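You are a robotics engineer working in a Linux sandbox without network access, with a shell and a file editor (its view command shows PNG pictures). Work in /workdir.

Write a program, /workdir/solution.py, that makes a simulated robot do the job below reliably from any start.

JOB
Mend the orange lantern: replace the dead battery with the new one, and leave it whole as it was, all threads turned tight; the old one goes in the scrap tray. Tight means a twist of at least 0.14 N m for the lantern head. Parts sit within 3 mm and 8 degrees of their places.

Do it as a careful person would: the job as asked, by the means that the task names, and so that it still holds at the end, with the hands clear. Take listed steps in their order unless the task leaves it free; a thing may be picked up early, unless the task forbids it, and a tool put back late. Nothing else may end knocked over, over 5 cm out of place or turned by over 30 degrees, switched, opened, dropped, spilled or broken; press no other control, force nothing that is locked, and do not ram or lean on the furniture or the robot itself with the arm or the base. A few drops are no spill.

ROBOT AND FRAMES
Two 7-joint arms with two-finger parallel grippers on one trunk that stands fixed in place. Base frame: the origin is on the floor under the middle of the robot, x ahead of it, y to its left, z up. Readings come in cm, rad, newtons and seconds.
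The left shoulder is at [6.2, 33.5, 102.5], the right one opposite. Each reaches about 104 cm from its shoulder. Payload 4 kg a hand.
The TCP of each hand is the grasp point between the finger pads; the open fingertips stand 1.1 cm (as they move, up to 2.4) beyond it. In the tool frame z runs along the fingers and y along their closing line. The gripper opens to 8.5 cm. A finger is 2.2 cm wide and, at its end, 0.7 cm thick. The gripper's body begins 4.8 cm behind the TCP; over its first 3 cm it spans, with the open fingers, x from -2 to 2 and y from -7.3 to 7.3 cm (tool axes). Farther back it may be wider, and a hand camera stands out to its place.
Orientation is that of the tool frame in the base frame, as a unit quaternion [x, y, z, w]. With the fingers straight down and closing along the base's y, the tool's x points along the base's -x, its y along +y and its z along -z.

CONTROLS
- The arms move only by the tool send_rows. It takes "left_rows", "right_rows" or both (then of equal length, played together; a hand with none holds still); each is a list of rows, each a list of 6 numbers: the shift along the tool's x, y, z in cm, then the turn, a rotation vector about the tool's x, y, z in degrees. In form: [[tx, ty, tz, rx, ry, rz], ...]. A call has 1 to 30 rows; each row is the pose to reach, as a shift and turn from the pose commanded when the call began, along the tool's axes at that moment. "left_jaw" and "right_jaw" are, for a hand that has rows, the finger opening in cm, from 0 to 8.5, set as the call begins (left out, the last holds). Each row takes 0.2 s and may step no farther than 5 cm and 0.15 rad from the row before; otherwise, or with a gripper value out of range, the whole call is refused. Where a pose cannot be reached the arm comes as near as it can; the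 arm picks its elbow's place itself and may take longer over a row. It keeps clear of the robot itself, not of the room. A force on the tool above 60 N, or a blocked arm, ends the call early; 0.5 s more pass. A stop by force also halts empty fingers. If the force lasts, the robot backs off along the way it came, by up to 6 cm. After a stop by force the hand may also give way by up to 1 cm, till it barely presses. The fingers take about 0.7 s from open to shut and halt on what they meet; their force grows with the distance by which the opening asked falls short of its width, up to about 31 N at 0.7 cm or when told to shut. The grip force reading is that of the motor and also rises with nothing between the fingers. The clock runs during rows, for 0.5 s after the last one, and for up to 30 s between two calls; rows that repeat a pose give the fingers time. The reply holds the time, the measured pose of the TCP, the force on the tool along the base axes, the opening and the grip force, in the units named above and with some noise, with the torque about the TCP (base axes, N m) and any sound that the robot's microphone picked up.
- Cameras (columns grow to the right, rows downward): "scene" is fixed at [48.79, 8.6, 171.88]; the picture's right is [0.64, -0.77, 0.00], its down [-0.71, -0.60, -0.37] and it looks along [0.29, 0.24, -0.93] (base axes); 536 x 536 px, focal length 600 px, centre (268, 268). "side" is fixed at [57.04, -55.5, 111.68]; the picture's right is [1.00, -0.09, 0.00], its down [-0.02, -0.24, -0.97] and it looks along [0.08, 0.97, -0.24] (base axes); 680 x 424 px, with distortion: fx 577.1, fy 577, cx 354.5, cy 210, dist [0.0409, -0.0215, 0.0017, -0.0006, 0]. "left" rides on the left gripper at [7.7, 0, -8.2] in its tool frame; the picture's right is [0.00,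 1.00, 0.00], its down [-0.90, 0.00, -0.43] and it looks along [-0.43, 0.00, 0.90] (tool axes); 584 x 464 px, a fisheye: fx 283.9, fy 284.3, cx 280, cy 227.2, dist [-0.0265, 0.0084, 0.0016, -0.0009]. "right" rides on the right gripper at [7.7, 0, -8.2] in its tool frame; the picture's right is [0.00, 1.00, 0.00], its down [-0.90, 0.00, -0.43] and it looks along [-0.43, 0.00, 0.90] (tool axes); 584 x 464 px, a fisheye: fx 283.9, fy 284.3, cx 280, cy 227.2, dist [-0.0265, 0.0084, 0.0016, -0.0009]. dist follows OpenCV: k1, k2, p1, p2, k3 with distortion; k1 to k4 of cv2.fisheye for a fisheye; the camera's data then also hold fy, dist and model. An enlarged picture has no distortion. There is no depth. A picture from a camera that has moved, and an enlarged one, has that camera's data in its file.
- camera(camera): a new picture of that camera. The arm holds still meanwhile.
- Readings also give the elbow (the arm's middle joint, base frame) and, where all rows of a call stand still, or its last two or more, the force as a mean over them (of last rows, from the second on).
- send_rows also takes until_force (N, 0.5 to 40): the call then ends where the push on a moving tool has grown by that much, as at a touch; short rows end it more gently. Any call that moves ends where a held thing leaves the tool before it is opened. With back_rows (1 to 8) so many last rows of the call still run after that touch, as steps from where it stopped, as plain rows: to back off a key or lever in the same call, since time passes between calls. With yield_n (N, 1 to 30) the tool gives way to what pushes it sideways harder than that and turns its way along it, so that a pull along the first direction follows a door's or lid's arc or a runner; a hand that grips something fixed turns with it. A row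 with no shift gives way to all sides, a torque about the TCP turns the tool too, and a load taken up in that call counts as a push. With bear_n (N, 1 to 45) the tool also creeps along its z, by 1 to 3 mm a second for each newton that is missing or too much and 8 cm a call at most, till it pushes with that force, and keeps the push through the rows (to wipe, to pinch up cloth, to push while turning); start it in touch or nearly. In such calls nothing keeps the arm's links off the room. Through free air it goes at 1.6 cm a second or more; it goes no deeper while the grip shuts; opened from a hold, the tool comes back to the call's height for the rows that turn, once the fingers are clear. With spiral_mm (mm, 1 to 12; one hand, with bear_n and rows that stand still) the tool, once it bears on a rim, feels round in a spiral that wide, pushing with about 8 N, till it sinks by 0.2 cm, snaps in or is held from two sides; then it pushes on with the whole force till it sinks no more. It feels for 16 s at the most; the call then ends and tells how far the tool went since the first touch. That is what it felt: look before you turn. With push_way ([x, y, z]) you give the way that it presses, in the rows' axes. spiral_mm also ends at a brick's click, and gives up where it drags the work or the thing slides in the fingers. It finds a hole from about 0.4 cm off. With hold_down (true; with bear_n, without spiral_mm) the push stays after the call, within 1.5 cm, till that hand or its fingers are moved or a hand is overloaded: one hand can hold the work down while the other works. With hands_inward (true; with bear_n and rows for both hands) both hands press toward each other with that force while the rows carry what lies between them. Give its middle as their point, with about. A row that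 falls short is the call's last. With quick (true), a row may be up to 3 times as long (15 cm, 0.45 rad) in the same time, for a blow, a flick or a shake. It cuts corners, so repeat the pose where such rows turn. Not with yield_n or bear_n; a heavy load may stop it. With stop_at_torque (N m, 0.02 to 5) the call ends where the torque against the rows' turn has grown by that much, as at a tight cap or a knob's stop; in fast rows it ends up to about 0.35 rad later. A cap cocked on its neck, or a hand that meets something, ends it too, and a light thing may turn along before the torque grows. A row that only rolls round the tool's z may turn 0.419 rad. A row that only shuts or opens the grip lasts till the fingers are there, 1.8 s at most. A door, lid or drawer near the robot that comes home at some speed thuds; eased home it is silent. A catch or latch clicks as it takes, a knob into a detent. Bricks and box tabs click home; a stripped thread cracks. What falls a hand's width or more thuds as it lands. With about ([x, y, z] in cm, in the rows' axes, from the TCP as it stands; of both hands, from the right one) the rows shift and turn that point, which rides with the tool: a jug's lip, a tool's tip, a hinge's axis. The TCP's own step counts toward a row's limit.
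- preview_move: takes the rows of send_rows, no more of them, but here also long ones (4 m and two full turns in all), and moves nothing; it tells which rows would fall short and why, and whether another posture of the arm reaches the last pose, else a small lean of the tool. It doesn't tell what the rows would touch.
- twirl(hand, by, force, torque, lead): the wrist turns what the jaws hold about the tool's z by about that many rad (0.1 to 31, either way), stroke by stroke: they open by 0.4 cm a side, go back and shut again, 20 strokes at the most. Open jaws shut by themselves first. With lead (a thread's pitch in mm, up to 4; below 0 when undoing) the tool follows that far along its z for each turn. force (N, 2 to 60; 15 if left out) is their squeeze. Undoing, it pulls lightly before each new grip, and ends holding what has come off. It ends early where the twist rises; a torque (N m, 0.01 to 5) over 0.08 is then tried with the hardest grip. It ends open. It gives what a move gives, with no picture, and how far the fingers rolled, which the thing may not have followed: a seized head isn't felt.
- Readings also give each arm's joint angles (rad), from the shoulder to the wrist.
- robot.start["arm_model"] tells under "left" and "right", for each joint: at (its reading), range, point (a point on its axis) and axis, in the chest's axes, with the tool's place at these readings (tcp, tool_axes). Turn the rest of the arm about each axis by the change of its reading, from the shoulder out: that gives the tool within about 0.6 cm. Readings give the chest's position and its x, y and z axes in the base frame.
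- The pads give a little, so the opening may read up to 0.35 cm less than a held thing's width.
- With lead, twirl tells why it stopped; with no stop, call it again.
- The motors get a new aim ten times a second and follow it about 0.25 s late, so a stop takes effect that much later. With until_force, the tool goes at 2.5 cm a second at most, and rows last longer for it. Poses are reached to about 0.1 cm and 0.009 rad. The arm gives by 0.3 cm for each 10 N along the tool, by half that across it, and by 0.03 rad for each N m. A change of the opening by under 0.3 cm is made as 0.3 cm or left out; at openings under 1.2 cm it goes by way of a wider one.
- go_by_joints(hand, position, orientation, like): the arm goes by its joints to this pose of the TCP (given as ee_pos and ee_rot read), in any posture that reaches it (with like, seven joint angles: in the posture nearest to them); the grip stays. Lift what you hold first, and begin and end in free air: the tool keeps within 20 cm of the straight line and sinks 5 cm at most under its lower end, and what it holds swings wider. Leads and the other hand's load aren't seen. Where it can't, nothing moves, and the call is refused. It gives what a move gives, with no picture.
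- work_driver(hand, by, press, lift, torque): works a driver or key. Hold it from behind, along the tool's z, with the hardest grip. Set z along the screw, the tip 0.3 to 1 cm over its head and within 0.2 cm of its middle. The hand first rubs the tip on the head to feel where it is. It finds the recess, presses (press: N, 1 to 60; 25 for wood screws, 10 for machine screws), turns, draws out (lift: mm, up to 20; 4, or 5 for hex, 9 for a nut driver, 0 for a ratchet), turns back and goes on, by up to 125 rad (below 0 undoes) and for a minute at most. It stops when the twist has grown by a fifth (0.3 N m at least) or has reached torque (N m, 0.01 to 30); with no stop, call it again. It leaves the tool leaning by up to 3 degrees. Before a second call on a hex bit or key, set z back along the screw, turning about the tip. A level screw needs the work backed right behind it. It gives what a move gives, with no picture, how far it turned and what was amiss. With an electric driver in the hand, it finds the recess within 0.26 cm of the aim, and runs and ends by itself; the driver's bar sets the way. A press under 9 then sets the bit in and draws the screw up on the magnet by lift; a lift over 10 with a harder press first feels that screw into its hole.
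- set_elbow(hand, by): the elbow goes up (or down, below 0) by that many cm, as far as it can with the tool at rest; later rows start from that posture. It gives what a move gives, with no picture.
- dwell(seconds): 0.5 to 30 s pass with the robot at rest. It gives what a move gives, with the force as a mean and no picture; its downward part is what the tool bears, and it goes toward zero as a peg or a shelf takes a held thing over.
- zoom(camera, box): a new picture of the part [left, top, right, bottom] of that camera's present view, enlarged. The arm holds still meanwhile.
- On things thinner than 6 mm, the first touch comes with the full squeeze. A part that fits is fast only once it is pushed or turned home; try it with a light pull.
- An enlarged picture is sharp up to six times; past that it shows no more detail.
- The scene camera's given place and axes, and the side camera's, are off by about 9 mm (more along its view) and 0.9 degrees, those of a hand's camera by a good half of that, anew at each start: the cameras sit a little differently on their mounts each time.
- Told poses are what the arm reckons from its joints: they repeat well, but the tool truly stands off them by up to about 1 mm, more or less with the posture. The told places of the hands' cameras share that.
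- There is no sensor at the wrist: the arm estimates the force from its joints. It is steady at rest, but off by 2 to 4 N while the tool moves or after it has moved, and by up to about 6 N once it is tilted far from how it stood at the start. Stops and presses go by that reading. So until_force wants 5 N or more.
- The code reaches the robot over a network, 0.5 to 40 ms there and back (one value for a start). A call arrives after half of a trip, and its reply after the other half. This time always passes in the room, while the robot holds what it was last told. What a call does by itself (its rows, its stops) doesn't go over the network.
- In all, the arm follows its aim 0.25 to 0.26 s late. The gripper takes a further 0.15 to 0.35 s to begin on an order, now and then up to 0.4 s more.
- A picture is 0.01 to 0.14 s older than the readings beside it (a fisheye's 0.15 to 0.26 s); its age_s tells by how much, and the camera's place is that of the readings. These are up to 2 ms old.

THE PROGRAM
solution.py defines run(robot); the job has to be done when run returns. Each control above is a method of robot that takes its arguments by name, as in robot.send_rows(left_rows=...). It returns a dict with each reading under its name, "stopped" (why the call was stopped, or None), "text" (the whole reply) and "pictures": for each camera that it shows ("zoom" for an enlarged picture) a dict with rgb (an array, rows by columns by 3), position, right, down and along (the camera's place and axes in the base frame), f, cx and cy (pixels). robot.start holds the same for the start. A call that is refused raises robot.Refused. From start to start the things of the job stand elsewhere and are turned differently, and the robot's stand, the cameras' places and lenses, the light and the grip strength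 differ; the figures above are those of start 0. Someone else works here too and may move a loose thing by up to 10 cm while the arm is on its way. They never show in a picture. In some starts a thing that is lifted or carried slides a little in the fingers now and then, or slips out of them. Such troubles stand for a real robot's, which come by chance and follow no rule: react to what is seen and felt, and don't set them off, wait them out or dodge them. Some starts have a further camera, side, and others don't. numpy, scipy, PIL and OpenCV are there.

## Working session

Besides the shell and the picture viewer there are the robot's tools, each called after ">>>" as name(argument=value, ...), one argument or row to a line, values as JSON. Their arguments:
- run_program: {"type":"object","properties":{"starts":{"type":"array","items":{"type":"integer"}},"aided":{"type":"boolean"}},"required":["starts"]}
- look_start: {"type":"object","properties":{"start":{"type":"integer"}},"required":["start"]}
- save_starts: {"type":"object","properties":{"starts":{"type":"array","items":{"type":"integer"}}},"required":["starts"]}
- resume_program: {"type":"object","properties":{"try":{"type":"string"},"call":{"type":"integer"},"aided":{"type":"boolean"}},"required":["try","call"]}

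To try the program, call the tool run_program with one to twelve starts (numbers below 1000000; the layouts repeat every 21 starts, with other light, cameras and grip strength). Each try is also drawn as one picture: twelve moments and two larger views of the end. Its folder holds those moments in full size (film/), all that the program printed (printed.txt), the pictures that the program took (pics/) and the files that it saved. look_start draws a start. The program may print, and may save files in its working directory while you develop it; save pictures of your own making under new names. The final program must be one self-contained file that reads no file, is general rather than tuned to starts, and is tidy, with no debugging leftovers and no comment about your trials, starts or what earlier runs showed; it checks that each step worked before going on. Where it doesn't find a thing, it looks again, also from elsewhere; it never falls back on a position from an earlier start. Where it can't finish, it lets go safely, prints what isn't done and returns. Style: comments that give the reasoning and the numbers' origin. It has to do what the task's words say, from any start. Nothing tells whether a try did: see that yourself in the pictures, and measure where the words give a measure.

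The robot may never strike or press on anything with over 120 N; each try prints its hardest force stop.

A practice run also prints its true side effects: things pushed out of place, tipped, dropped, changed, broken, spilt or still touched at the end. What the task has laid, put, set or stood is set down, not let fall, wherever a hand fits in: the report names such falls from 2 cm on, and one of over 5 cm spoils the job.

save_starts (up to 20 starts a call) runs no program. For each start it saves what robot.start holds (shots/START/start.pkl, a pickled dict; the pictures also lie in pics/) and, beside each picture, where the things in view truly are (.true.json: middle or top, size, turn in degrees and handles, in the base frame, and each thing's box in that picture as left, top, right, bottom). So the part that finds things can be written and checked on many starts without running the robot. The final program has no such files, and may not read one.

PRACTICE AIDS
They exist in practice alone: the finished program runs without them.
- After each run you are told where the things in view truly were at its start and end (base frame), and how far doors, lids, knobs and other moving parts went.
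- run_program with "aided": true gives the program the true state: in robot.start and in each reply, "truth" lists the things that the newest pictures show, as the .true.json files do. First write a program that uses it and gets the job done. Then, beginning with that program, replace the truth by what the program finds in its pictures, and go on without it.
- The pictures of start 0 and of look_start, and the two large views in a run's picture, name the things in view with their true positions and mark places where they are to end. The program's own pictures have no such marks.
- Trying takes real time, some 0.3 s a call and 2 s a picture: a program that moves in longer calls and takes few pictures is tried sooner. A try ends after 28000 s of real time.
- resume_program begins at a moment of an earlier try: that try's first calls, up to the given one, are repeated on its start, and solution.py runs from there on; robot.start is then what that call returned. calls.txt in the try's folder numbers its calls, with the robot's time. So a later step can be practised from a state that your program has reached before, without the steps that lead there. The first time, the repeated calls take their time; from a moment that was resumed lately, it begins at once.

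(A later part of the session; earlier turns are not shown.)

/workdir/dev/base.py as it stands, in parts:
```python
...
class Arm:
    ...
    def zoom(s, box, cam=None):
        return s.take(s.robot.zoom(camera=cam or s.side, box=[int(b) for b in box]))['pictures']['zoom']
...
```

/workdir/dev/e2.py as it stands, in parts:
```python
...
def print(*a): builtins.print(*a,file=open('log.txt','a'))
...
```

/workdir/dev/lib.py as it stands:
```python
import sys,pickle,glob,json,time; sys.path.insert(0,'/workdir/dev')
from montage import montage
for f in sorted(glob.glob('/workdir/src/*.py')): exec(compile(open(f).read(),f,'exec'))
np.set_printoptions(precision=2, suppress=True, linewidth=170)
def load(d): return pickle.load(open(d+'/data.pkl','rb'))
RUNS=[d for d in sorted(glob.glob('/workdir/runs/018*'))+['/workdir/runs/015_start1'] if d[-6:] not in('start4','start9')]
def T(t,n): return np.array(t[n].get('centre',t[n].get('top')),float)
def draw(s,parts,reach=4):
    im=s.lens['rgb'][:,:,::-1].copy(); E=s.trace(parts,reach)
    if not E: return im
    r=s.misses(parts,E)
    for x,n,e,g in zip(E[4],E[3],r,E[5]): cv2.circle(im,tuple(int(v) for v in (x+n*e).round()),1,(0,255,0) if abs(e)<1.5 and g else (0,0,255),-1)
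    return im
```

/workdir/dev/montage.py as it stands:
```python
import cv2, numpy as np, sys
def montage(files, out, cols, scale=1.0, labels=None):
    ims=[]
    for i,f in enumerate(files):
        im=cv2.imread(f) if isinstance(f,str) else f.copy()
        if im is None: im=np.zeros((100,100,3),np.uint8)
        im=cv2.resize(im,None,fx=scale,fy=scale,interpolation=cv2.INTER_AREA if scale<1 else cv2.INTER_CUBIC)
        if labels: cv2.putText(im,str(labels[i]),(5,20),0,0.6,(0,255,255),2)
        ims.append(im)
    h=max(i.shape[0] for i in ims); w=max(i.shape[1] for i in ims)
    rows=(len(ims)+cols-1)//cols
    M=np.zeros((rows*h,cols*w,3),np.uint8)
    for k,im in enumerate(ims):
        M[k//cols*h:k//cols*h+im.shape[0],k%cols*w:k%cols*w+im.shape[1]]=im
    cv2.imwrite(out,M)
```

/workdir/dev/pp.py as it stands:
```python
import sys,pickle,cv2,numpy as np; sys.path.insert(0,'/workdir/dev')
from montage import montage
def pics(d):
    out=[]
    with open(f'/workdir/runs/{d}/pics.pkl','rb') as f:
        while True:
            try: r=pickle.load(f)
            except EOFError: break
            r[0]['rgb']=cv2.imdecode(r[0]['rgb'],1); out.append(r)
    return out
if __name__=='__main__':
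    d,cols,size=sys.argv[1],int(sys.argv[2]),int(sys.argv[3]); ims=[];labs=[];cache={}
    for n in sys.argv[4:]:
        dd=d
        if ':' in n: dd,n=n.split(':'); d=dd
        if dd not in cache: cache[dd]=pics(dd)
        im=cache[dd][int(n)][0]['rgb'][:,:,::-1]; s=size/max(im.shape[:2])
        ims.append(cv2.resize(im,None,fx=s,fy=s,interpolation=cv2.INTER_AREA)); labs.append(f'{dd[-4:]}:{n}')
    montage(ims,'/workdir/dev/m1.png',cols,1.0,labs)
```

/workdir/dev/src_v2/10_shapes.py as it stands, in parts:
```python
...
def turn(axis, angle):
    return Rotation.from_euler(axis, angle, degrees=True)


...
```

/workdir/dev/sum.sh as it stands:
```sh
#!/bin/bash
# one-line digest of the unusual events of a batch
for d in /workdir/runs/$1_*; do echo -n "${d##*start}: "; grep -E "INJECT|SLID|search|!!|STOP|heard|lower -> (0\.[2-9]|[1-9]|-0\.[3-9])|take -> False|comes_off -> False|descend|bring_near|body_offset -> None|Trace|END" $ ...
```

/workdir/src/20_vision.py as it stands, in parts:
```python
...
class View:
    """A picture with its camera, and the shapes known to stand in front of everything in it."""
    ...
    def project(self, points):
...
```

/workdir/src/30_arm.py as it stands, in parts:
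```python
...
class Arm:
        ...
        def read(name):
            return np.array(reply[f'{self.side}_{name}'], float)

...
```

>>> run_program(
  starts=[210,211,212,213,214,215,217,218,219,220,222,223],
  aided=true,
)

```text
start 210: the program ran to its end; ended at 303 s after 199 calls; force stops 0; side effects: none; picture: runs/025_start210/film.png
truly, at the start (base frame, cm): lantern body middle [68.7, 36.7, 76.9], turned -90.0 degrees; new battery middle [59.9, 41.2, 77.1], turned -86.0 degrees; reflector cup middle [68.7, 36.7, 83.3], turned -90.0 degrees; thick lens middle [68.7, 36.7, 85.0], turned -90.0 degrees; lantern head middle [68.7, 36.7, 82.5], turned -90.0 degrees; scrap tray inside top [81.2, 21.0, 74.4], turned -90.0 degrees; duster middle [63.8, 8.0, 75.6], its own corners [[55.3, 17.1, 74.6], [53.4, -1.1, 74.5], [74.4, -1.0, 74.5], [74.6, 17.1, 74.5]], 54% lying open; rag dish middle [64.0, 8.0, 75.1], turned -90.0 degrees
truly, at the end (base frame, cm): lantern body middle [68.9, 36.7, 76.9], turned -87.0 degrees; new battery middle [64.3, 43.5, 75.1], turned -96.0 degrees; contact cap middle [54.6, 32.0, 75.1], turned -93.0 degrees; reflector cup middle [54.6, 32.0, 77.5], turned -91.0 degrees; thick lens middle [54.6, 32.0, 79.2], turned -92.0 degrees; lantern head middle [63.6, 26.6, 77.6], turned -136.0 degrees; dead battery middle [80.1, 21.2, 77.5], turned 171.0 degrees; scrap tray inside top [81.2, 21.0, 74.4], turned -90.0 degrees; scrap tray middle [81.2, 21.0, 75.5], turned -90.0 degrees; duster middle [63.8, 8.0, 75.6], its own corners [[55.3, 17.1, 74.6], [53.4, -1.1, 74.5], [74.4, -1.0, 74.5], [74.6, 17.1, 74.5]], 54% lying open; rag dish middle [64.0, 8.0, 75.1], turned -90.0 degrees
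Looking again: the dead battery has slipped from the fingers.
Looking again: the new battery has slipped from the fingers.
Stopped: the new battery isn't to be seen standing on the bench. Not done: putting the new battery in, putting the stack back, screwing the head on tight.

start 211: the program ran to its end; ended at 444 s after 294 calls; force stops 0; side effects: none; picture: runs/025_start211/film.png
truly, at the start (base frame, cm): lantern body middle [64.9, 28.5, 76.9], turned -155.0 degrees; new battery middle [52.9, 34.6, 77.1], turned 106.0 degrees; reflector cup middle [64.9, 28.5, 83.3], turned -155.0 degrees; thick lens middle [64.9, 28.5, 85.0], turned -155.0 degrees; lantern head middle [64.9, 28.5, 82.5], turned -155.0 degrees; scrap tray inside top [81.2, 21.0, 74.4], turned -90.0 degrees; duster middle [63.8, 8.0, 75.6], its own corners [[55.3, 17.1, 74.6], [53.4, -1.1, 74.5], [74.4, -1.0, 74.5], [74.5, 17.1, 74.5]], 54% lying open; rag dish middle [64.0, 8.0, 75.1], turned -90.0 degrees
truly, at the end (base frame, cm): lantern body middle [66.2, 27.7, 76.9], turned -159.0 degrees; new battery middle [66.2, 27.7, 78.3], turned -159.0 degrees; contact cap middle [66.2, 27.7, 80.9], turned -160.0 degrees; light puck middle [66.3, 27.7, 82.6], turned -160.0 degrees; reflector cup middle [66.3, 27.6, 83.3], turned -159.0 degrees; thick lens middle [66.3, 27.6, 85.0], turned -159.0 degrees; lantern head middle [66.2, 27.7, 82.5], turned -88.0 degrees; dead battery middle [80.3, 21.2, 77.5], turned 171.0 degrees; scrap tray inside top [81.2, 21.0, 74.4], turned -90.0 degrees; scrap tray middle [81.2, 21.0, 75.5], turned -90.0 degrees; duster middle [63.8, 8.0, 75.6], its own corners [[55.3, 17.1, 74.6], [53.4, -1.1, 74.5], [74.4, -1.0, 74.5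], [74.5, 17.1, 74.5]], 54% lying open; rag dish middle [64.0, 8.0, 75.1], turned -90.0 degrees; lantern leaflet middle [103.5, 25.6, 87.3], turned -86.0 degrees
Looking again: the head has slipped from the fingers.

start 212: the program ran to its end; ended at 440 s after 297 calls; force stops 0; side effects: none; picture: runs/025_start212/film.png
truly, at the start (base frame, cm): lantern body middle [65.1, 32.5, 76.9], turned -155.0 degrees; new battery middle [75.6, 39.0, 77.1], turned 88.0 degrees; reflector cup middle [65.1, 32.5, 83.3], turned -155.0 degrees; thick lens middle [65.1, 32.5, 85.0], turned -155.0 degrees; lantern head middle [65.1, 32.5, 82.5], turned -155.0 degrees; scrap tray inside top [81.2, 26.0, 74.4], turned -90.0 degrees; duster middle [63.8, 13.0, 75.6], its own corners [[55.3, 22.1, 74.6], [53.4, 3.9, 74.5], [74.4, 4.0, 74.5], [74.6, 22.1, 74.5]], 54% lying open; rag dish middle [64.0, 13.0, 75.1], turned -90.0 degrees
truly, at the end (base frame, cm): lantern body middle [66.0, 32.5, 76.9], turned -162.0 degrees; new battery middle [66.0, 32.5, 78.3], turned 19.0 degrees; contact cap middle [65.9, 32.5, 80.9], turned -147.0 degrees; light puck middle [65.9, 32.5, 82.6], turned -155.0 degrees; reflector cup middle [65.9, 32.5, 83.3], turned -154.0 degrees; thick lens middle [65.9, 32.5, 85.0], turned -154.0 degrees; lantern head middle [66.0, 32.5, 82.5], turned -135.0 degrees; dead battery middle [80.2, 26.0, 77.5], turned 174.0 degrees; scrap tray inside top [81.2, 26.0, 74.4], turned -90.0 degrees; scrap tray middle [81.2, 26.0, 75.5], turned -90.0 degrees; duster middle [63.8, 13.0, 75.6], its own corners [[55.3, 22.1, 74.6], [53.4, 3.9, 74.5], [74.4, 4.0, 74.5], [74.6, 22.1, 74.5]], 54% lying open; rag dish middle [64.0, 13.0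, 75.1], turned -90.0 degrees; lantern leaflet middle [101.1, 26.4, 87.3], turned -87.0 degrees
Looking again: the cap with light, reflector and lens has slipped from the fingers.

start 213: the program ran to its end; ended at 216 s after 134 calls; force stops 0; side effects: hl dead was dropped, not set down; picture: runs/025_start213/film.png
truly, at the start (base frame, cm): lantern body middle [68.8, 33.3, 76.9], turned -158.0 degrees; new battery middle [71.4, 23.7, 77.1], turned -112.0 degrees; reflector cup middle [68.8, 33.3, 83.3], turned -158.0 degrees; thick lens middle [68.8, 33.3, 85.0], turned -158.0 degrees; lantern head middle [68.8, 33.3, 82.5], turned -158.0 degrees; scrap tray inside top [86.2, 21.0, 74.4], turned -90.0 degrees; card holder middle [47.0, 86.2, 74.9], turned 0.0 degrees
truly, at the end (base frame, cm): lantern body middle [69.3, 33.2, 76.9], turned -156.0 degrees; new battery middle [67.7, 25.5, 75.1], turned -119.0 degrees; contact cap middle [59.6, 27.1, 75.1], turned -156.0 degrees; reflector cup middle [59.6, 27.1, 77.5], turned -156.0 degrees; thick lens middle [59.6, 27.1, 79.2], turned -156.0 degrees; lantern head middle [61.0, 41.5, 77.6], turned -175.0 degrees; dead battery middle [77.6, 21.7, 75.1], turned 58.0 degrees; scrap tray inside top [86.2, 21.0, 74.4], turned -90.0 degrees; oil dropper middle [59.8, -40.5, 77.7], turned -90.0 degrees; duster middle [68.8, 8.0, 75.6], its own corners [[60.3, 17.1, 74.6], [58.4, -1.1, 74.5], [79.4, -1.0, 74.5], [79.6, 17.1, 74.5]], 54% lying open; rag dish middle [69.0, 8.0, 75.1], turned -90.0 degrees; dusting brush middle [66.2, -40.9, 78.5], turned -90.0 degrees; swab tub middle [73.4, -40.1, 77.9], turned -90.0 degrees
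Looking again: the dead battery has slipped from the fingers.
Stopped: row 1 steps farther than a row can; nothing moved. Not done: putting the dead battery in the scrap tray, putting the new battery in, putting the stack back, screwing the head on tight.

start 214: the program ran to its end; ended at 426 s after 264 calls; force stops 0; side effects: none; picture: runs/025_start214/film.png
truly, at the start (base frame, cm): lantern body middle [66.8, -22.3, 76.9], turned -136.0 degrees; new battery middle [76.9, -26.5, 77.1], turned 2.0 degrees; reflector cup middle [66.8, -22.3, 83.3], turned -136.0 degrees; thick lens middle [66.8, -22.3, 85.0], turned -136.0 degrees; lantern head middle [66.8, -22.3, 82.5], turned -136.0 degrees; scrap tray inside top [69.6, -39.8, 74.4], turned 163.0 degrees; duster middle [50.7, -46.5, 75.6], its own corners [[51.2, -34.1, 74.6], [37.0, -45.6, 74.5], [51.9, -60.4, 74.5], [64.8, -47.7, 74.5]], 54% lying open; rag dish middle [50.9, -46.7, 75.1], turned -135.0 degrees; scrap tray middle [69.6, -39.8, 75.5], turned 163.0 degrees
truly, at the end (base frame, cm): lantern body middle [68.1, -21.9, 76.9], turned -137.0 degrees; new battery middle [68.2, -21.9, 78.3], turned 42.0 degrees; light puck middle [68.2, -21.9, 82.6], turned -163.0 degrees; reflector cup middle [68.2, -21.9, 83.3], turned -163.0 degrees; thick lens middle [68.2, -21.9, 85.0], turned -163.0 degrees; lantern head middle [68.1, -21.9, 82.5], turned -157.0 degrees; dead battery middle [68.6, -39.7, 77.5], turned 174.0 degrees; scrap tray inside top [69.7, -39.8, 74.4], turned 163.0 degrees; scrap tray middle [69.6, -39.8, 75.5], turned 163.0 degrees; duster middle [50.7, -46.5, 75.6], its own corners [[51.2, -34.1, 74.6], [37.0, -45.6, 74.5], [51.9, -60.4,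 74.5], [64.8, -47.7, 74.5]], 54% lying open; rag dish middle [50.9, -46.7, 75.1], turned -135.0 degrees

start 215: the program ran to its end; ended at 466 s after 323 calls; force stops 0; side effects: none; picture: runs/025_start215/film.png
truly, at the start (base frame, cm): lantern body middle [62.1, 30.5, 76.9], turned -71.0 degrees; new battery middle [70.7, 33.7, 77.1], turned -110.0 degrees; reflector cup middle [62.1, 30.5, 83.3], turned -71.0 degrees; thick lens middle [62.1, 30.5, 85.0], turned -71.0 degrees; lantern head middle [62.1, 30.5, 82.5], turned -71.0 degrees; scrap tray inside top [81.2, 21.0, 74.4], turned -90.0 degrees; duster middle [63.8, 8.0, 75.6], its own corners [[55.3, 17.1, 74.6], [53.4, -1.1, 74.5], [74.4, -1.0, 74.5], [74.6, 17.1, 74.5]], 54% lying open; rag dish middle [64.0, 8.0, 75.1], turned -90.0 degrees
truly, at the end (base frame, cm): lantern body middle [61.0, 31.6, 76.9], turned -112.0 degrees; new battery middle [61.0, 31.5, 78.3], turned 68.0 degrees; contact cap middle [60.9, 31.6, 80.9], turned -120.0 degrees; light puck middle [60.9, 31.5, 82.6], turned -115.0 degrees; reflector cup middle [61.0, 31.6, 83.3], turned -115.0 degrees; thick lens middle [61.0, 31.6, 85.0], turned -115.0 degrees; lantern head middle [61.0, 31.6, 82.5], turned -79.0 degrees; dead battery middle [80.1, 21.0, 77.5], turned -9.0 degrees; scrap tray inside top [81.2, 21.0, 74.4], turned -90.0 degrees; scrap tray middle [81.2, 21.0, 75.5], turned -90.0 degrees; duster middle [63.8, 8.0, 75.6], its own corners [[55.3, 17.1, 74.6], [53.4, -1.1, 74.5], [74.4, -1.0, 74.5], [74.6, 17.1, 74.5]], 54% lying open; rag dish middle [64.0, 8.0, 75.1], turned -90.0 degrees; lantern leaflet middle [101.4, 17.3, 87.3], turned -87.0 degrees

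start 217: the program ran to its end; ended at 260 s after 172 calls; force stops 0; side effects: none; picture: runs/025_start217/film.png
truly, at the start (base frame, cm): lantern body middle [62.0, 33.9, 76.9], turned -118.0 degrees; new battery middle [52.2, 37.8, 77.1], turned 175.0 degrees; reflector cup middle [62.0, 33.9, 83.3], turned -118.0 degrees; thick lens middle [62.0, 33.9, 85.0], turned -118.0 degrees; lantern head middle [62.0, 33.9, 82.5], turned -118.0 degrees; scrap tray inside top [81.2, 21.0, 74.4], turned -90.0 degrees; duster middle [63.8, 8.0, 75.6], its own corners [[55.3, 17.1, 74.6], [53.4, -1.1, 74.5], [74.4, -1.0, 74.5], [74.6, 17.1, 74.5]], 54% lying open; rag dish middle [64.0, 8.0, 75.1], turned -90.0 degrees
truly, at the end (base frame, cm): lantern body middle [62.3, 33.8, 76.9], turned -116.0 degrees; new battery middle [52.1, 33.1, 75.1], turned 178.0 degrees; contact cap middle [55.0, 24.5, 75.1], turned -105.0 degrees; reflector cup middle [55.0, 24.5, 77.5], turned -105.0 degrees; thick lens middle [55.0, 24.4, 79.2], turned -105.0 degrees; lantern head middle [72.6, 39.1, 77.6], turned 151.0 degrees; dead battery middle [80.3, 21.0, 77.5], turned 171.0 degrees; scrap tray inside top [81.2, 21.0, 74.4], turned -90.0 degrees; duster middle [63.8, 8.0, 75.6], its own corners [[55.3, 17.1, 74.6], [53.4, -1.1, 74.5], [74.4, -1.0, 74.5], [74.6, 17.1, 74.5]], 54% lying open; rag dish middle [64.0, 8.0, 75.1], turned -90.0 degrees; scrap tray middle [81.2, 21.0, 75.5], turned -90.0 degrees
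Looking again: the new battery has slipped from the fingers.
Stopped: the new battery isn't to be seen standing on the bench. Not done: putting the new battery in, putting the stack back, screwing the head on tight.

start 218: the program ran to its end; ended at 450 s after 299 calls; force stops 0; side effects: none; picture: runs/025_start218/film.png
truly, at the start (base frame, cm): lantern body middle [64.4, 38.1, 76.9], turned -104.0 degrees; new battery middle [62.8, 28.4, 77.1], turned 11.0 degrees; reflector cup middle [64.4, 38.1, 83.3], turned -104.0 degrees; thick lens middle [64.4, 38.1, 85.0], turned -104.0 degrees; lantern head middle [64.4, 38.1, 82.5], turned -104.0 degrees; scrap tray inside top [81.2, 26.0, 74.4], turned -90.0 degrees; duster middle [63.8, 13.0, 75.6], its own corners [[55.3, 22.1, 74.6], [53.4, 3.9, 74.5], [74.4, 4.0, 74.5], [74.6, 22.1, 74.5]], 54% lying open; rag dish middle [64.0, 13.0, 75.1], turned -90.0 degrees
truly, at the end (base frame, cm): lantern body middle [65.4, 37.7, 76.9], turned 170.0 degrees; new battery middle [65.4, 37.6, 78.3], turned -11.0 degrees; contact cap middle [65.4, 37.7, 80.9], turned 169.0 degrees; light puck middle [65.4, 37.6, 82.6], turned 171.0 degrees; reflector cup middle [65.3, 37.6, 83.3], turned 169.0 degrees; thick lens middle [65.3, 37.7, 85.0], turned 169.0 degrees; lantern head middle [65.4, 37.7, 82.5], turned -145.0 degrees; dead battery middle [80.2, 26.1, 77.5], turned 174.0 degrees; scrap tray inside top [81.2, 26.0, 74.4], turned -90.0 degrees; scrap tray middle [81.2, 26.0, 75.5], turned -90.0 degrees; duster middle [63.8, 13.0, 75.6], its own corners [[55.3, 22.1, 74.6], [53.4, 3.9, 74.5], [74.4, 4.0, 74.5], [74.6, 22.1, 74.5]], 54% lying open; rag dish middle [64.0, 13.0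, 75.1], turned -90.0 degrees; lantern leaflet middle [102.2, 39.4, 87.3], turned -94.0 degrees
Looking again: the head has slipped from the fingers.

start 219: the program ran to its end; ended at 485 s after 307 calls; force stops 0; side effects: none; picture: runs/025_start219/film.png
truly, at the start (base frame, cm): lantern body middle [69.3, -24.6, 76.9], turned 176.0 degrees; new battery middle [76.0, -37.5, 77.1], turned -42.0 degrees; reflector cup middle [69.3, -24.6, 83.3], turned 176.0 degrees; thick lens middle [69.3, -24.6, 85.0], turned 176.0 degrees; lantern head middle [69.3, -24.6, 82.5], turned 176.0 degrees; scrap tray inside top [68.7, -46.1, 74.4], turned -135.0 degrees; duster middle [47.2, -43.0, 75.6], its own corners [[47.7, -30.6, 74.6], [33.4, -42.1, 74.5], [48.4, -56.8, 74.5], [61.3, -44.1, 74.5]], 54% lying open; rag dish middle [47.4, -43.1, 75.1], turned -135.0 degrees; scrap tray middle [68.7, -46.1, 75.5], turned -135.0 degrees; lantern leaflet middle [85.5, -60.8, 87.3], turned -127.0 degrees
truly, at the end (base frame, cm): lantern body middle [70.9, -24.8, 76.9], turned 154.0 degrees; new battery middle [70.9, -24.8, 78.3], turned -27.0 degrees; light puck middle [70.9, -24.8, 82.6], turned 153.0 degrees; reflector cup middle [70.9, -24.7, 83.3], turned 153.0 degrees; thick lens middle [70.9, -24.7, 85.0], turned 153.0 degrees; lantern head middle [70.9, -24.8, 82.5], turned -39.0 degrees; dead battery middle [67.7, -45.8, 77.5], turned 168.0 degrees; scrap tray inside top [68.7, -46.1, 74.4], turned -135.0 degrees; scrap tray middle [68.7, -46.1, 75.5], turned -135.0 degrees; duster middle [47.2, -43.0, 75.6], its own corners [[47.7, -30.6, 74.6], [33.4, -42.1, 74.5], [48.4, -56.8, 74.5], [61.3, -44.1, 74.5]], 54% lying open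; rag dish middle [47.4, -43.1, 75.1], turned -135.0 degrees; lantern leaflet middle [85.5, -60.8, 87.3], turned -127.0 degrees
Looking again: the cap with light, reflector and lens has slipped from the fingers.

start 220: the program ran to its end; ended at 509 s after 345 calls; force stops 0; side effects: none; picture: runs/025_start220/film.png
truly, at the start (base frame, cm): lantern body middle [63.8, 34.0, 76.9], turned -41.0 degrees; new battery middle [53.5, 21.4, 77.1], turned 44.0 degrees; reflector cup middle [63.8, 34.0, 83.3], turned -41.0 degrees; thick lens middle [63.8, 34.0, 85.0], turned -41.0 degrees; lantern head middle [63.8, 34.0, 82.5], turned -41.0 degrees; scrap tray inside top [81.2, 21.0, 74.4], turned -90.0 degrees; card holder middle [42.0, 86.2, 74.9], turned 0.0 degrees; duster middle [63.8, 8.0, 75.6], its own corners [[55.3, 17.1, 74.6], [53.4, -1.1, 74.5], [74.4, -1.0, 74.5], [74.6, 17.1, 74.5]], 54% lying open; rag dish middle [64.0, 8.0, 75.1], turned -90.0 degrees
truly, at the end (base frame, cm): lantern body middle [65.7, 34.0, 76.9], turned -79.0 degrees; new battery middle [65.8, 34.0, 78.3], turned -79.0 degrees; contact cap middle [65.8, 33.9, 80.9], turned -79.0 degrees; light puck middle [65.8, 33.9, 82.6], turned -79.0 degrees; reflector cup middle [65.8, 33.9, 83.3], turned -79.0 degrees; thick lens middle [65.9, 33.9, 85.0], turned -79.0 degrees; lantern head middle [65.7, 34.0, 82.5], turned -5.0 degrees; dead battery middle [80.2, 21.1, 77.5], turned -9.0 degrees; scrap tray inside top [81.2, 21.0, 74.4], turned -90.0 degrees; scrap tray middle [81.2, 21.0, 75.5], turned -90.0 degrees; duster middle [63.8, 8.0, 75.6], its own corners [[55.3, 17.1, 74.6], [53.4, -1.1, 74.5], [74.4, -1.0, 74.5], [74.6, 17.1, 74.5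]], 54% lying open; rag dish middle [64.0, 8.0, 75.1], turned -90.0 degrees; lantern leaflet middle [103.9, 30.8, 87.3], turned -97.0 degrees
Looking again: the dead battery has slipped from the fingers.

start 222: the program ran to its end; ended at 488 s after 297 calls; force stops 0; side effects: none; picture: runs/025_start222/film.png
truly, at the start (base frame, cm): lantern body middle [74.5, -16.5, 76.9], turned -76.0 degrees; new battery middle [64.5, -8.8, 77.1], turned 162.0 degrees; reflector cup middle [74.5, -16.5, 83.3], turned -76.0 degrees; thick lens middle [74.5, -16.5, 85.0], turned -76.0 degrees; lantern head middle [74.5, -16.5, 82.5], turned -76.0 degrees; scrap tray inside top [79.3, -35.5, 74.4], turned -135.0 degrees; duster middle [57.8, -32.3, 75.6], its own corners [[58.3, -20.0, 74.6], [44.0, -31.5, 74.5], [59.0, -46.2, 74.5], [71.9, -33.5, 74.5]], 54% lying open; rag dish middle [58.0, -32.5, 75.1], turned -135.0 degrees; scrap tray middle [79.3, -35.5, 75.5], turned -135.0 degrees
truly, at the end (base frame, cm): lantern body middle [73.0, -18.1, 76.9], turned -80.0 degrees; new battery middle [73.0, -18.1, 78.3], turned 100.0 degrees; light puck middle [73.0, -18.0, 82.6], turned -80.0 degrees; reflector cup middle [73.0, -18.0, 83.3], turned -81.0 degrees; thick lens middle [73.0, -18.0, 85.0], turned -81.0 degrees; lantern head middle [73.0, -18.1, 82.5], turned 73.0 degrees; dead battery middle [78.2, -35.5, 77.5], turned -2.0 degrees; scrap tray inside top [79.3, -35.5, 74.4], turned -135.0 degrees; duster middle [57.8, -32.3, 75.6], its own corners [[58.3, -20.0, 74.6], [44.0, -31.5, 74.5], [59.0, -46.2, 74.5], [71.9, -33.5, 74.5]], 54% lying open; scrap tray middle [79.3, -35.5, 75.5], turned -135.0 degrees; rag dish middle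 [58.0, -32.5, 75.1], turned -135.0 degrees; lantern leaflet middle [105.1, -34.8, 87.3], turned -134.0 degrees

start 223: the program ran to its end; ended at 254 s after 175 calls; force stops 0; side effects: none; picture: runs/025_start223/film.png
truly, at the start (base frame, cm): lantern body middle [61.4, 31.8, 76.9], turned -59.0 degrees; new battery middle [58.4, 22.3, 77.1], turned 130.0 degrees; reflector cup middle [61.4, 31.8, 83.3], turned -59.0 degrees; thick lens middle [61.4, 31.8, 85.0], turned -59.0 degrees; lantern head middle [61.4, 31.8, 82.5], turned -59.0 degrees; scrap tray inside top [81.2, 21.0, 74.4], turned -90.0 degrees; duster middle [63.8, 8.0, 75.6], its own corners [[55.3, 17.1, 74.6], [53.4, -1.1, 74.5], [74.4, -1.0, 74.5], [74.6, 17.1, 74.5]], 54% lying open; rag dish middle [64.0, 8.0, 75.1], turned -90.0 degrees
truly, at the end (base frame, cm): lantern body middle [61.7, 31.5, 76.9], turned -56.0 degrees; new battery middle [61.6, 32.0, 82.0], turned 124.0 degrees; contact cap middle [55.5, 41.5, 75.1], turned -57.0 degrees; reflector cup middle [55.5, 41.5, 77.5], turned -57.0 degrees; thick lens middle [55.5, 41.5, 79.2], turned -57.0 degrees; lantern head middle [73.1, 33.0, 77.6], turned 132.0 degrees; dead battery middle [80.1, 21.0, 77.5], turned -9.0 degrees; scrap tray inside top [81.2, 21.0, 74.4], turned -90.0 degrees; scrap tray middle [81.2, 21.0, 75.5], turned -90.0 degrees; duster middle [63.8, 8.0, 75.6], its own corners [[55.3, 17.1, 74.6], [53.4, -1.1, 74.5], [74.4, -1.0, 74.5], [74.6, 17.1, 74.5]], 54% lying open; rag dish middle [64.0, 8.0, 75.1], turned -90.0 degrees; lantern leaflet middle [99.5, 39.4, 87.3], turned -92.0 degrees
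Looking again: the new battery has slipped from the fingers.
Stopped: the new battery isn't to be seen standing on the bench. Not done: putting the new battery in, putting the stack back, screwing the head on tight.
```

```bash
cd /workdir; dev/sum.sh 025 1100 | sed -E 's/!! (lift|pick|put_on|check_hold|scrap|put_battery_in|carry|fit_in|set_down|put_stack_on|screw_head_on|take_stack_off|take_head_off) [^|]*\|//g; s/SL \[[^]]*\] \S+ T\[[^]]*\] pic/SL/g'; for r in 215 218 220; do echo; grep -E "switch|tighten|stroke -|regrip" runs/025_start$r/log.txt | tail -n +5 | awk '{$1="";$2=""};1' | sed -E 's/err\[[^]]*\]//; s/pic [0-9]+//' | tr -s ' ' | tr '\n' '|'; done; echo; tail -12 runs/025_start213/log.txt | cut -c1-170
```

```text
210: 133 SL 16|194 STOP the held thing left the tool; the commanded p|194 194 194 252 INJECT drop new battery [59.87 41.13 82.97]|254 254 254 260 search new batt|267 search new batt|279 search new batt|289 search new batt|301 !! find GiveUp the new battery isn't to be seen standing on the bench|301 !! grip GiveUp the new battery isn't to be seen standing on the bench|301 301 301 302 END 3|

211: 131 SL 16|298 INJECT drop head [71.55 38.02 87.2 ]|299 EXTRA ['heard: thud']|300 300 305 search head|444 END 0|

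212: 133 SL 16|229 SL 46|233 lower -> 4.36|238 STOP it sank and bears again, or is held from two|257 INJECT drop cap with light, reflector and lens [68.19 47.97 82.93]|258 EXTRA ['heard: thud']|259 259 259 265 search cap with|282 SL 59|287 SL 61|439 END 0|

213: 130 SL 16|195 INJECT drop dead battery [80.29 21.93 83.09]|198 198 205 search dead bat|215 !! find Refused row 1 steps farther than a row can; nothing moved|215 !! grip Refused row 1 steps farther than a row can; nothing moved|215 215 216 END 4|

214: 129 SL 16|234 lower -> 4.27|273 INJECT twist|425 END 0|

215: 150 SL 20|465 END 0|

217: 128 SL 16|131 SL 19|220 INJECT drop new battery [52.12 37.78 78.05]|222 222 222 227 search new batt|234 search new batt|242 search new batt|250 search new batt|258 !! find GiveUp the new battery isn't to be seen standing on the bench|258 !! grip GiveUp the new battery isn't to be seen standing on the bench|258 258 258 259 END 3|

218: 127 SL 16|127 INJECT drop head [64.84 37.83 86.6 ]|130 169 SL 22|449 END 0|

219: 132 SL 16|160 INJECT drop cap with light, reflector and lens [ 69.67 -24.4 82.97]|163 163 254 lower -> 4.26|351 lower -> 0.32|485 END 0|

220: 133 SL 16|192 INJECT drop dead battery [64.2 33.87 83. ]|194 194 259 lower -> 4.27|354 lower -> 0.31|508 END 0|

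222: 153 SL 20|263 lower -> 4.35|354 lower -> 2.24|488 END 0|

223: 131 SL 16|232 INJECT drop new battery [61.54 31.32 82.87]|234 234 234 239 search new batt|245 search new batt|247 search new batt|249 search new batt|251 !! find GiveUp the new battery isn't to be seen standing on the bench|251 !! grip GiveUp the new battery isn't to be seen standing on the bench|251 251 251 253 END 3|


 stroke -260.00 10| regrip -41.51| stroke -260.00 10| regrip -41.53| stroke -260.00 10| regrip -41.33| stroke -260.00 10| tighten| regrip -301.56| switch -162.67 yaw -301.33 tyaw -71.0 | switch -161.19 yaw -309.43 tyaw -71.0 | switch -160.23 yaw -317.44 tyaw -71.0 | switch -159.87 yaw -325.34 tyaw -71.0 | switch -159.94 yaw -333.18 tyaw -71.0 | switch -160.40 yaw -340.89 tyaw -72.0 | switch None yaw -348.75 tyaw -77.0 | regrip -301.56| switch -168.94 yaw -301.69 tyaw -77.0 | switch None yaw -308.66 tyaw -84.0 | regrip -309.56| switch -177.58 yaw -309.84 tyaw -85.0 | switch None yaw -316.46 tyaw -91.0 | regrip -319.56| switch -178.22 yaw -319.87 tyaw -92.0 | switch None yaw -326.54 tyaw -98.0 | regrip -319.56| switch -191.13 yaw -319.61 tyaw -99.0 | switch None yaw -326.28 tyaw -105.0 | regrip -17.56| switch 164.06 yaw -17.61 tyaw -105.0 | switch 158.25 yaw -24.49 tyaw -112.0 |
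 stroke -260.00 10| regrip -35.37| stroke -260.00 10| regrip -35.43| stroke -260.00 10| regrip -35.47| stroke -260.00 10| tighten| regrip -229.55| switch None yaw -229.29 tyaw 177.0 | regrip -49.55| switch 84.63 yaw -49.44 tyaw 177.0 | switch 85.74 yaw -57.74 tyaw 177.0 | switch 85.65 yaw -65.60 tyaw 177.0 | switch 85.64 yaw -73.42 tyaw 177.0 | switch 85.03 yaw -81.49 tyaw 177.0 | switch 85.00 yaw -89.27 tyaw 177.0 | switch 84.62 yaw -97.29 tyaw 176.0 | switch 84.03 yaw -105.21 tyaw 176.0 | switch 83.52 yaw -112.84 tyaw 176.0 | switch 75.87 yaw -120.51 tyaw 170.0 |
 stroke -260.00 10| regrip -38.92| stroke -260.00 10| regrip -38.84| stroke -260.00 10| regrip -38.83| stroke -260.00 10| tighten| regrip -270.89| switch -132.76 yaw -271.13 tyaw -42.0 | switch -131.74 yaw -279.08 tyaw -42.0 | switch -131.01 yaw -287.09 tyaw -42.0 | switch -130.31 yaw -294.75 tyaw -42.0 | switch -131.40 yaw -302.87 tyaw -42.0 | switch -131.19 yaw -310.71 tyaw -42.0 | switch -132.61 yaw -318.63 tyaw -43.0 | switch None yaw -326.06 tyaw -48.0 | regrip -272.89| switch -141.56 yaw -273.32 tyaw -49.0 | switch -142.08 yaw -279.98 tyaw -53.0 | switch None yaw -287.98 tyaw -60.0 | regrip -282.89| switch -152.08 yaw -283.23 tyaw -61.0 | switch -152.41 yaw -289.95 tyaw -63.0 | regrip -292.89| switch -151.48 yaw -293.10 tyaw -64.0 | switch None yaw -300.00 tyaw -68.0 | regrip -292.89| switch -158.48 yaw -293.10 tyaw -68.0 | switch -158.37 yaw -300.00 tyaw -71.0 | switch -166.29 yaw -308.05 tyaw -79.0 |
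 208.5 c131  in_tray -> False
 208.5 c131  pick dead bat
 208.5 c131   grip dead bat . 23
 208.5 c131    find dead bat . 4.00
 215.3 c132       EXTRA ['left hand out of reach, approached as far as the arm can: row 17 (row 17: the arm would meet the other arm; short by 1.9 cm and 0.035 rad)']
 215.3 c132     !! find Refused row 1 steps farther than a row can; nothing moved
 215.3 c132    !! grip Refused row 1 steps farther than a row can; nothing moved
 215.3 c132   !! pick Refused row 1 steps farther than a row can; nothing moved
 215.3 c132  !! scrap Refused row 1 steps farther than a row can; nothing moved
 215.3 c132 withdraw
 216.1 c133    EXTRA ['left hand out of reach, approached as far as the arm can: row 1 (row 1: the arm would meet the other arm; short by 2.6 cm and 0.017 rad)']
 216.1 c133 END 4
```

```bash
cd /workdir; grep "switch" runs/025_start215/log.txt | sed -n '6,9p' | cut -c1-140;  grep "switch" runs/025_start220/log.txt | sed -n '7,8p;10,11p' | cut -c1-140; ls pics | head; ls dev/*.png runs/002_start0/pics runs/003_start0/pics | head -40
```

```text
 403.3 c265   switch -160.40 yaw -340.89  err[0.09 0.03] tyaw -72.0 pic 80
 405.4 c267   switch None yaw -348.75  err[0.29 0.13] tyaw -77.0 pic 81
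 413.4 c275   switch -168.94 yaw -301.69  err[-0.07  0.03] tyaw -77.0 pic 83
 415.6 c277   switch None yaw -308.66  err[0.23 0.03] tyaw -84.0 pic 84
 455.8 c293   switch -132.61 yaw -318.63  err[0.25 0.08] tyaw -43.0 pic 86
 457.9 c295   switch None yaw -326.06  err[0.35 0.08] tyaw -48.0 pic 87
 468.2 c305   switch -142.08 yaw -279.98  err[ 0.18 -0.01] tyaw -53.0 pic 90
 470.4 c307   switch None yaw -287.98  err[ 0.28 -0.01] tyaw -60.0 pic 91
dev/m1.png
dev/m2.png

runs/002_start0/pics:
000_left.json
000_left.png
000_right.json
000_right.png
000_scene.json
000_scene.png
000_side.json
000_side.png
001_zoom.json
001_zoom.png
002_zoom.json
002_zoom.png
003_zoom.json
003_zoom.png
004_zoom.json
004_zoom.png
005_zoom.json
005_zoom.png
006_zoom.json
006_zoom.png
007_zoom.json
007_zoom.png
008_zoom.json
008_zoom.png
009_zoom.json
009_zoom.png
010_zoom.json
010_zoom.png

runs/003_start0/pics:
000_left.json
000_left.png
000_right.json
000_right.png
000_scene.json
000_scene.png
```

```bash
cd /workdir; python dev/pp.py 025_start215 4 330 80 81 83 84; cp dev/m1.png dev/m2.png; python - <<'E'
import sys; sys.path.insert(0,'/workdir/dev')
from montage import montage
import cv2,glob
fs=sorted(glob.glob('/workdir/runs/002_start0/pics/*zoom.png'))[:12]
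montage([cv2.resize(cv2.imread(f),(240,240)) for f in fs],'/workdir/dev/m1.png',6,1.0,[f[-12:-9] for f in fs])
E
```

```text
(no output)
```

View /workdir/dev/m2.png

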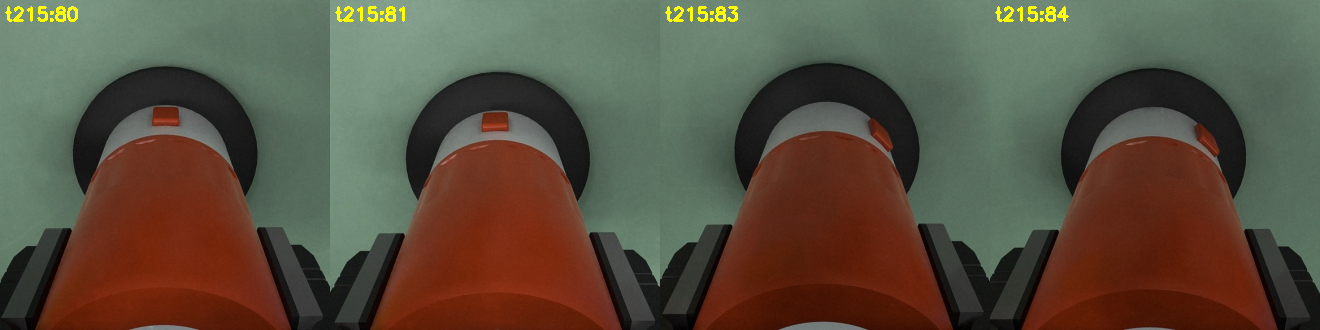

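View /workdir/dev/m1.png

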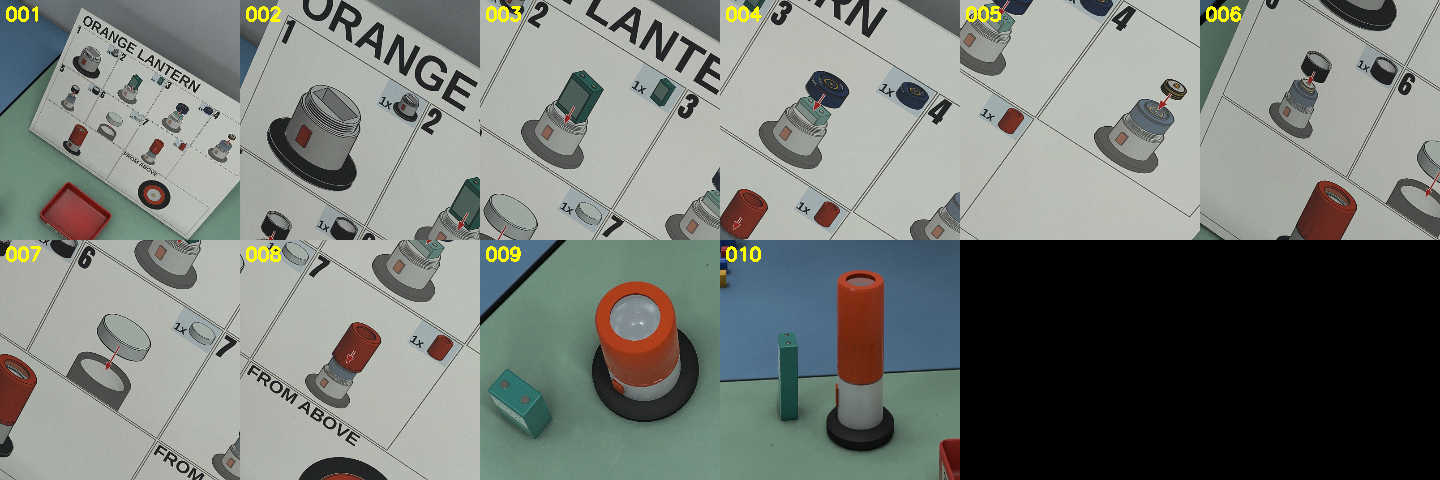

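```bash
cd /workdir; for r in 210 213 217 223; do echo == $r; grep -A16 INJECT runs/025_start$r/log.txt | grep -E "match|search" | cut -c1-150; done
```

```text
== 210
 260.5 c171  match lantern 1 q=0.52 [68.87 36.62 73.97] yaw -87.2 [ 0.   -0.01 -0.2 ]  err[0.03 0.08] tyaw -87.0 pic 53
 260.5 c171  match lantern 1 q=0.96 [68.87 36.63 73.97] yaw -87.1   err[0.03 0.07] tyaw -87.0 pic 53
 260.5 c171  match lantern 1 q=0.37 [68.87 36.63 73.97] yaw -87.1 [ 0.06 -0.02  4.58]  err[0.03 0.07] tyaw -87.0 pic 53
 260.5 c171  match lantern 1 q=0.96 [68.87 36.63 73.97] yaw -87.1   err[0.03 0.07] tyaw -87.0 pic 53
 260.5 c171  search new batt
 260.5 c172   match new batt 0 q=0.00 [59.87 41.13 73.97] yaw 94.0   err[4.43 2.37] tyaw -96.0 pic 54
 260.5 c172   match new batt 0 q=0.00 [59.87 41.13 73.97] yaw 94.0   err[4.43 2.37] tyaw -96.0 pic 54
 264.0 c175   match new batt 3 q=0.43 [63.05 43.37 73.97] yaw 85.2   err[1.25 0.13] tyaw -96.0 pic 55
== 213
 202.6 c124   match scrap tr 4 q=0.96 [86.23 21.02 74.07] yaw 89.6   err[-0.03 -0.02] tyaw -90.0 pic 37
 205.1 c127  match lantern 1 q=0.72 [69.31 33.23 74.07] yaw 23.5 [ 0.02 -0.03 -0.25]  err[-0.01 -0.03] tyaw -156.0 pic 39
 205.1 c127  match lantern 1 q=0.96 [69.31 33.23 74.07] yaw 23.7   err[-0.01 -0.03] tyaw -156.0 pic 39
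 205.1 c127  match lantern 1 q=0.50 [69.31 33.23 74.07] yaw 23.7 [ 0.09 -0.03  4.61]  err[-0.01 -0.03] tyaw -156.0 pic 39
 205.1 c127  match lantern 1 q=0.96 [69.31 33.23 74.07] yaw 23.7   err[-0.01 -0.03] tyaw -156.0 pic 39
 205.1 c127  search dead bat
 205.1 c128   match dead bat 6 q=0.00 [79.59 21.99 74.07] yaw 0.0   err[-1.99 -0.29] tyaw 58.0 pic 40
 205.1 c128   match dead bat 9 q=0.56 [ 52.17 -22.62  74.07] yaw -60.0   err[25.43 44.32] tyaw 58.0 pic 40
== 217
 227.4 c150  match lantern 1 q=0.52 [62.16 33.72 74.02] yaw 63.2 [ 0.02  0.03 -0.18]  err[0.14 0.08] tyaw -116.0 pic 44
 227.4 c150  match lantern 1 q=0.93 [62.16 33.72 74.02] yaw 63.3   err[0.14 0.08] tyaw -116.0 pic 44
 227.4 c150  match lantern 1 q=0.40 [62.16 33.72 74.02] yaw 63.3 [0.08 0.04 4.59]  err[0.14 0.08] tyaw -116.0 pic 44
 227.4 c150  match lantern 1 q=0.93 [62.16 33.72 74.02] yaw 63.3   err[0.14 0.08] tyaw -116.0 pic 44
 227.4 c150  search new batt
 227.4 c151   match new batt 6 q=0.00 [52.09 37.76 74.02] yaw -5.0   err[ 0.01 -4.66] tyaw 178.0 pic 45
 227.4 c151   match new batt 6 q=0.00 [52.09 37.76 74.02] yaw -5.0   err[ 0.01 -4.66] tyaw 178.0 pic 45
 231.0 c154   match new batt 3 q=0.47 [52.71 34.6  74.02] yaw -88.5   err[-0.61 -1.5 ] tyaw 178.0 pic 46
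== 223
 239.5 c160  match lantern 1 q=0.56 [61.63 31.48 73.99] yaw -56.9 [ 0.02 -0.01 -0.26]  err[0.07 0.02] tyaw -56.0 pic 47
 239.5 c160  match lantern 1 q=0.59 [61.63 31.48 73.99] yaw -56.4   err[0.07 0.02] tyaw -56.0 pic 47
 239.5 c160  match lantern 1 q=0.45 [61.62 31.48 73.99] yaw -56.9 [0.19 0.   4.82]  err[0.08 0.02] tyaw -56.0 pic 47
 239.5 c160  match lantern 1 q=0.59 [61.63 31.48 73.99] yaw -56.4   err[0.07 0.02] tyaw -56.0 pic 47
 239.5 c160  search new batt
 239.5 c161   match new batt 9 q=0.00 [61.63 31.35 73.99] yaw -49.9   err[-0.03  0.65] tyaw 124.0 pic 48
 239.5 c161   match new batt 9 q=0.00 [61.63 31.35 73.99] yaw -49.9   err[-0.03  0.65] tyaw 124.0 pic 48
 242.1 c163   match new batt 9 q=0.36 [59.11 33.13 73.99] yaw -62.0   err[ 2.49 -1.13] tyaw 124.0 pic 49
```

```bash
cd /workdir; python dev/pp.py 025_start210 4 350 54 55 56 025_start213:40 025_start217:46 47 025_start223:47 48
```

```text
(no output)
```

View /workdir/dev/m1.png

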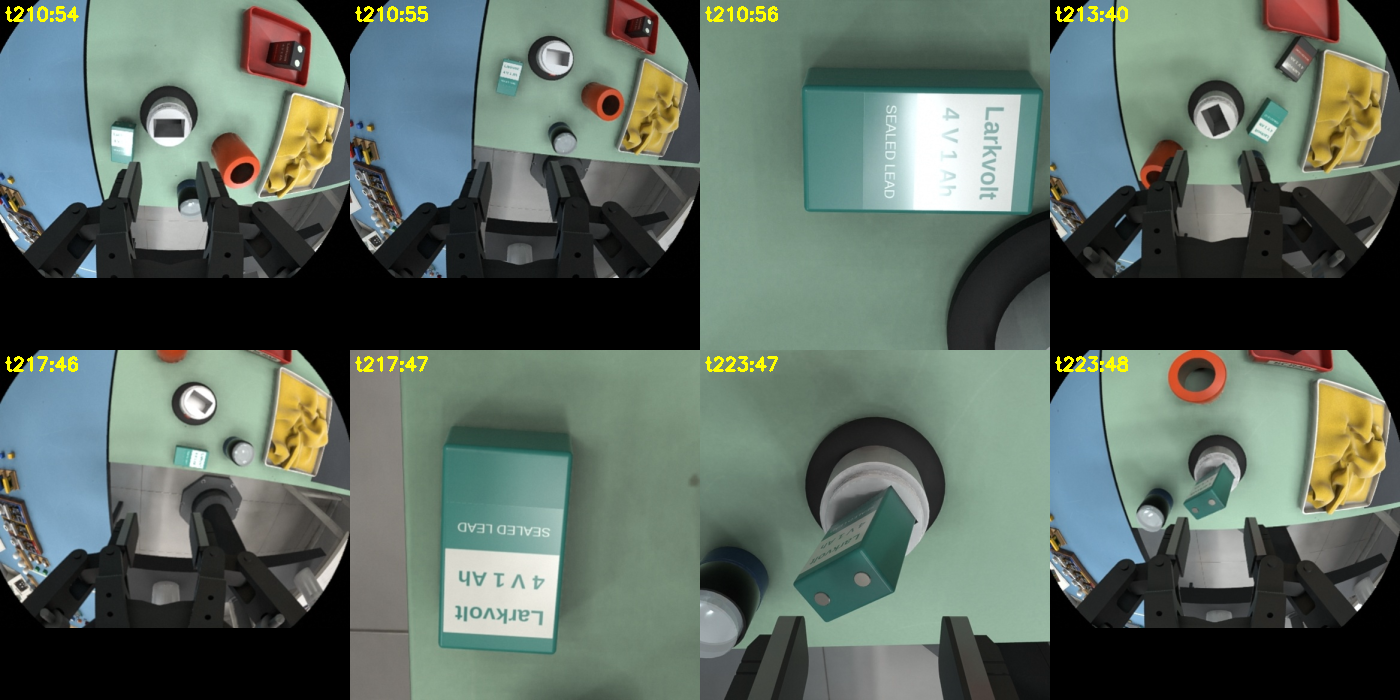

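```bash
cd /workdir; cat > /tmp/a.py <<'E'
exec(open('/workdir/dev/lib.py').read())
from pp import pics
ims=[]
# rectify the top face of lying batteries to read the label's extent
for run,n,key in(('025_start210',56,'new battery'),('025_start217',47,'new battery'),('025_start213',40,'dead battery'),('025_start213',40,'new battery')):
    p,arm,mount,gain,T=pics(run)[n]; v=View(p,gain,mount); t=T[key]; print(t)
    xs,ys=np.meshgrid(np.arange(-4,4,0.02),np.arange(-4,4,0.02))
    pts=np.array([*t['centre'][:2],76.18])+turn('z',t['yaw']).apply(np.dstack([xs,ys,0*xs]).reshape(-1,3)).reshape(400,400,3)
    px=v.project(pts).astype(np.float32); im=np.clip(cv2.remap(v.rgb,px[...,0],px[...,1],cv2.INTER_CUBIC),0,255).astype(np.uint8)[:,:,::-1].copy()
    for k in range(-3,4): cv2.line(im,(0,200+50*k),(25,200+50*k),(0,255,255),1); cv2.line(im,(200+50*k,385),(200+50*k,400),(0,255,255),1)
    ims.append(im)
montage(ims,'/workdir/dev/m1.png',4,1.0,['']*4)
E
python /tmp/a.py
```

```text
{'name': 'new battery', 'centre': [64.3, 43.5, 75.1], 'size': [3.5, 2.2, 6.2], 'yaw': -96.0, 'tilt': 90, 'foot_top_z': [74.0, 76.2]}
{'name': 'new battery', 'centre': [52.1, 33.1, 75.1], 'size': [3.5, 2.2, 6.2], 'yaw': 178.0, 'tilt': 90, 'foot_top_z': [74.0, 76.2]}
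{'name': 'dead battery', 'centre': [77.6, 21.7, 75.1], 'size': [3.5, 2.2, 6.2], 'yaw': 58.0, 'tilt': 90, 'foot_top_z': [74.0, 76.2]}
{'name': 'new battery', 'centre': [67.7, 25.5, 75.1], 'size': [3.5, 2.2, 6.2], 'yaw': -119.0, 'tilt': 90, 'foot_top_z': [74.0, 76.2]}
```

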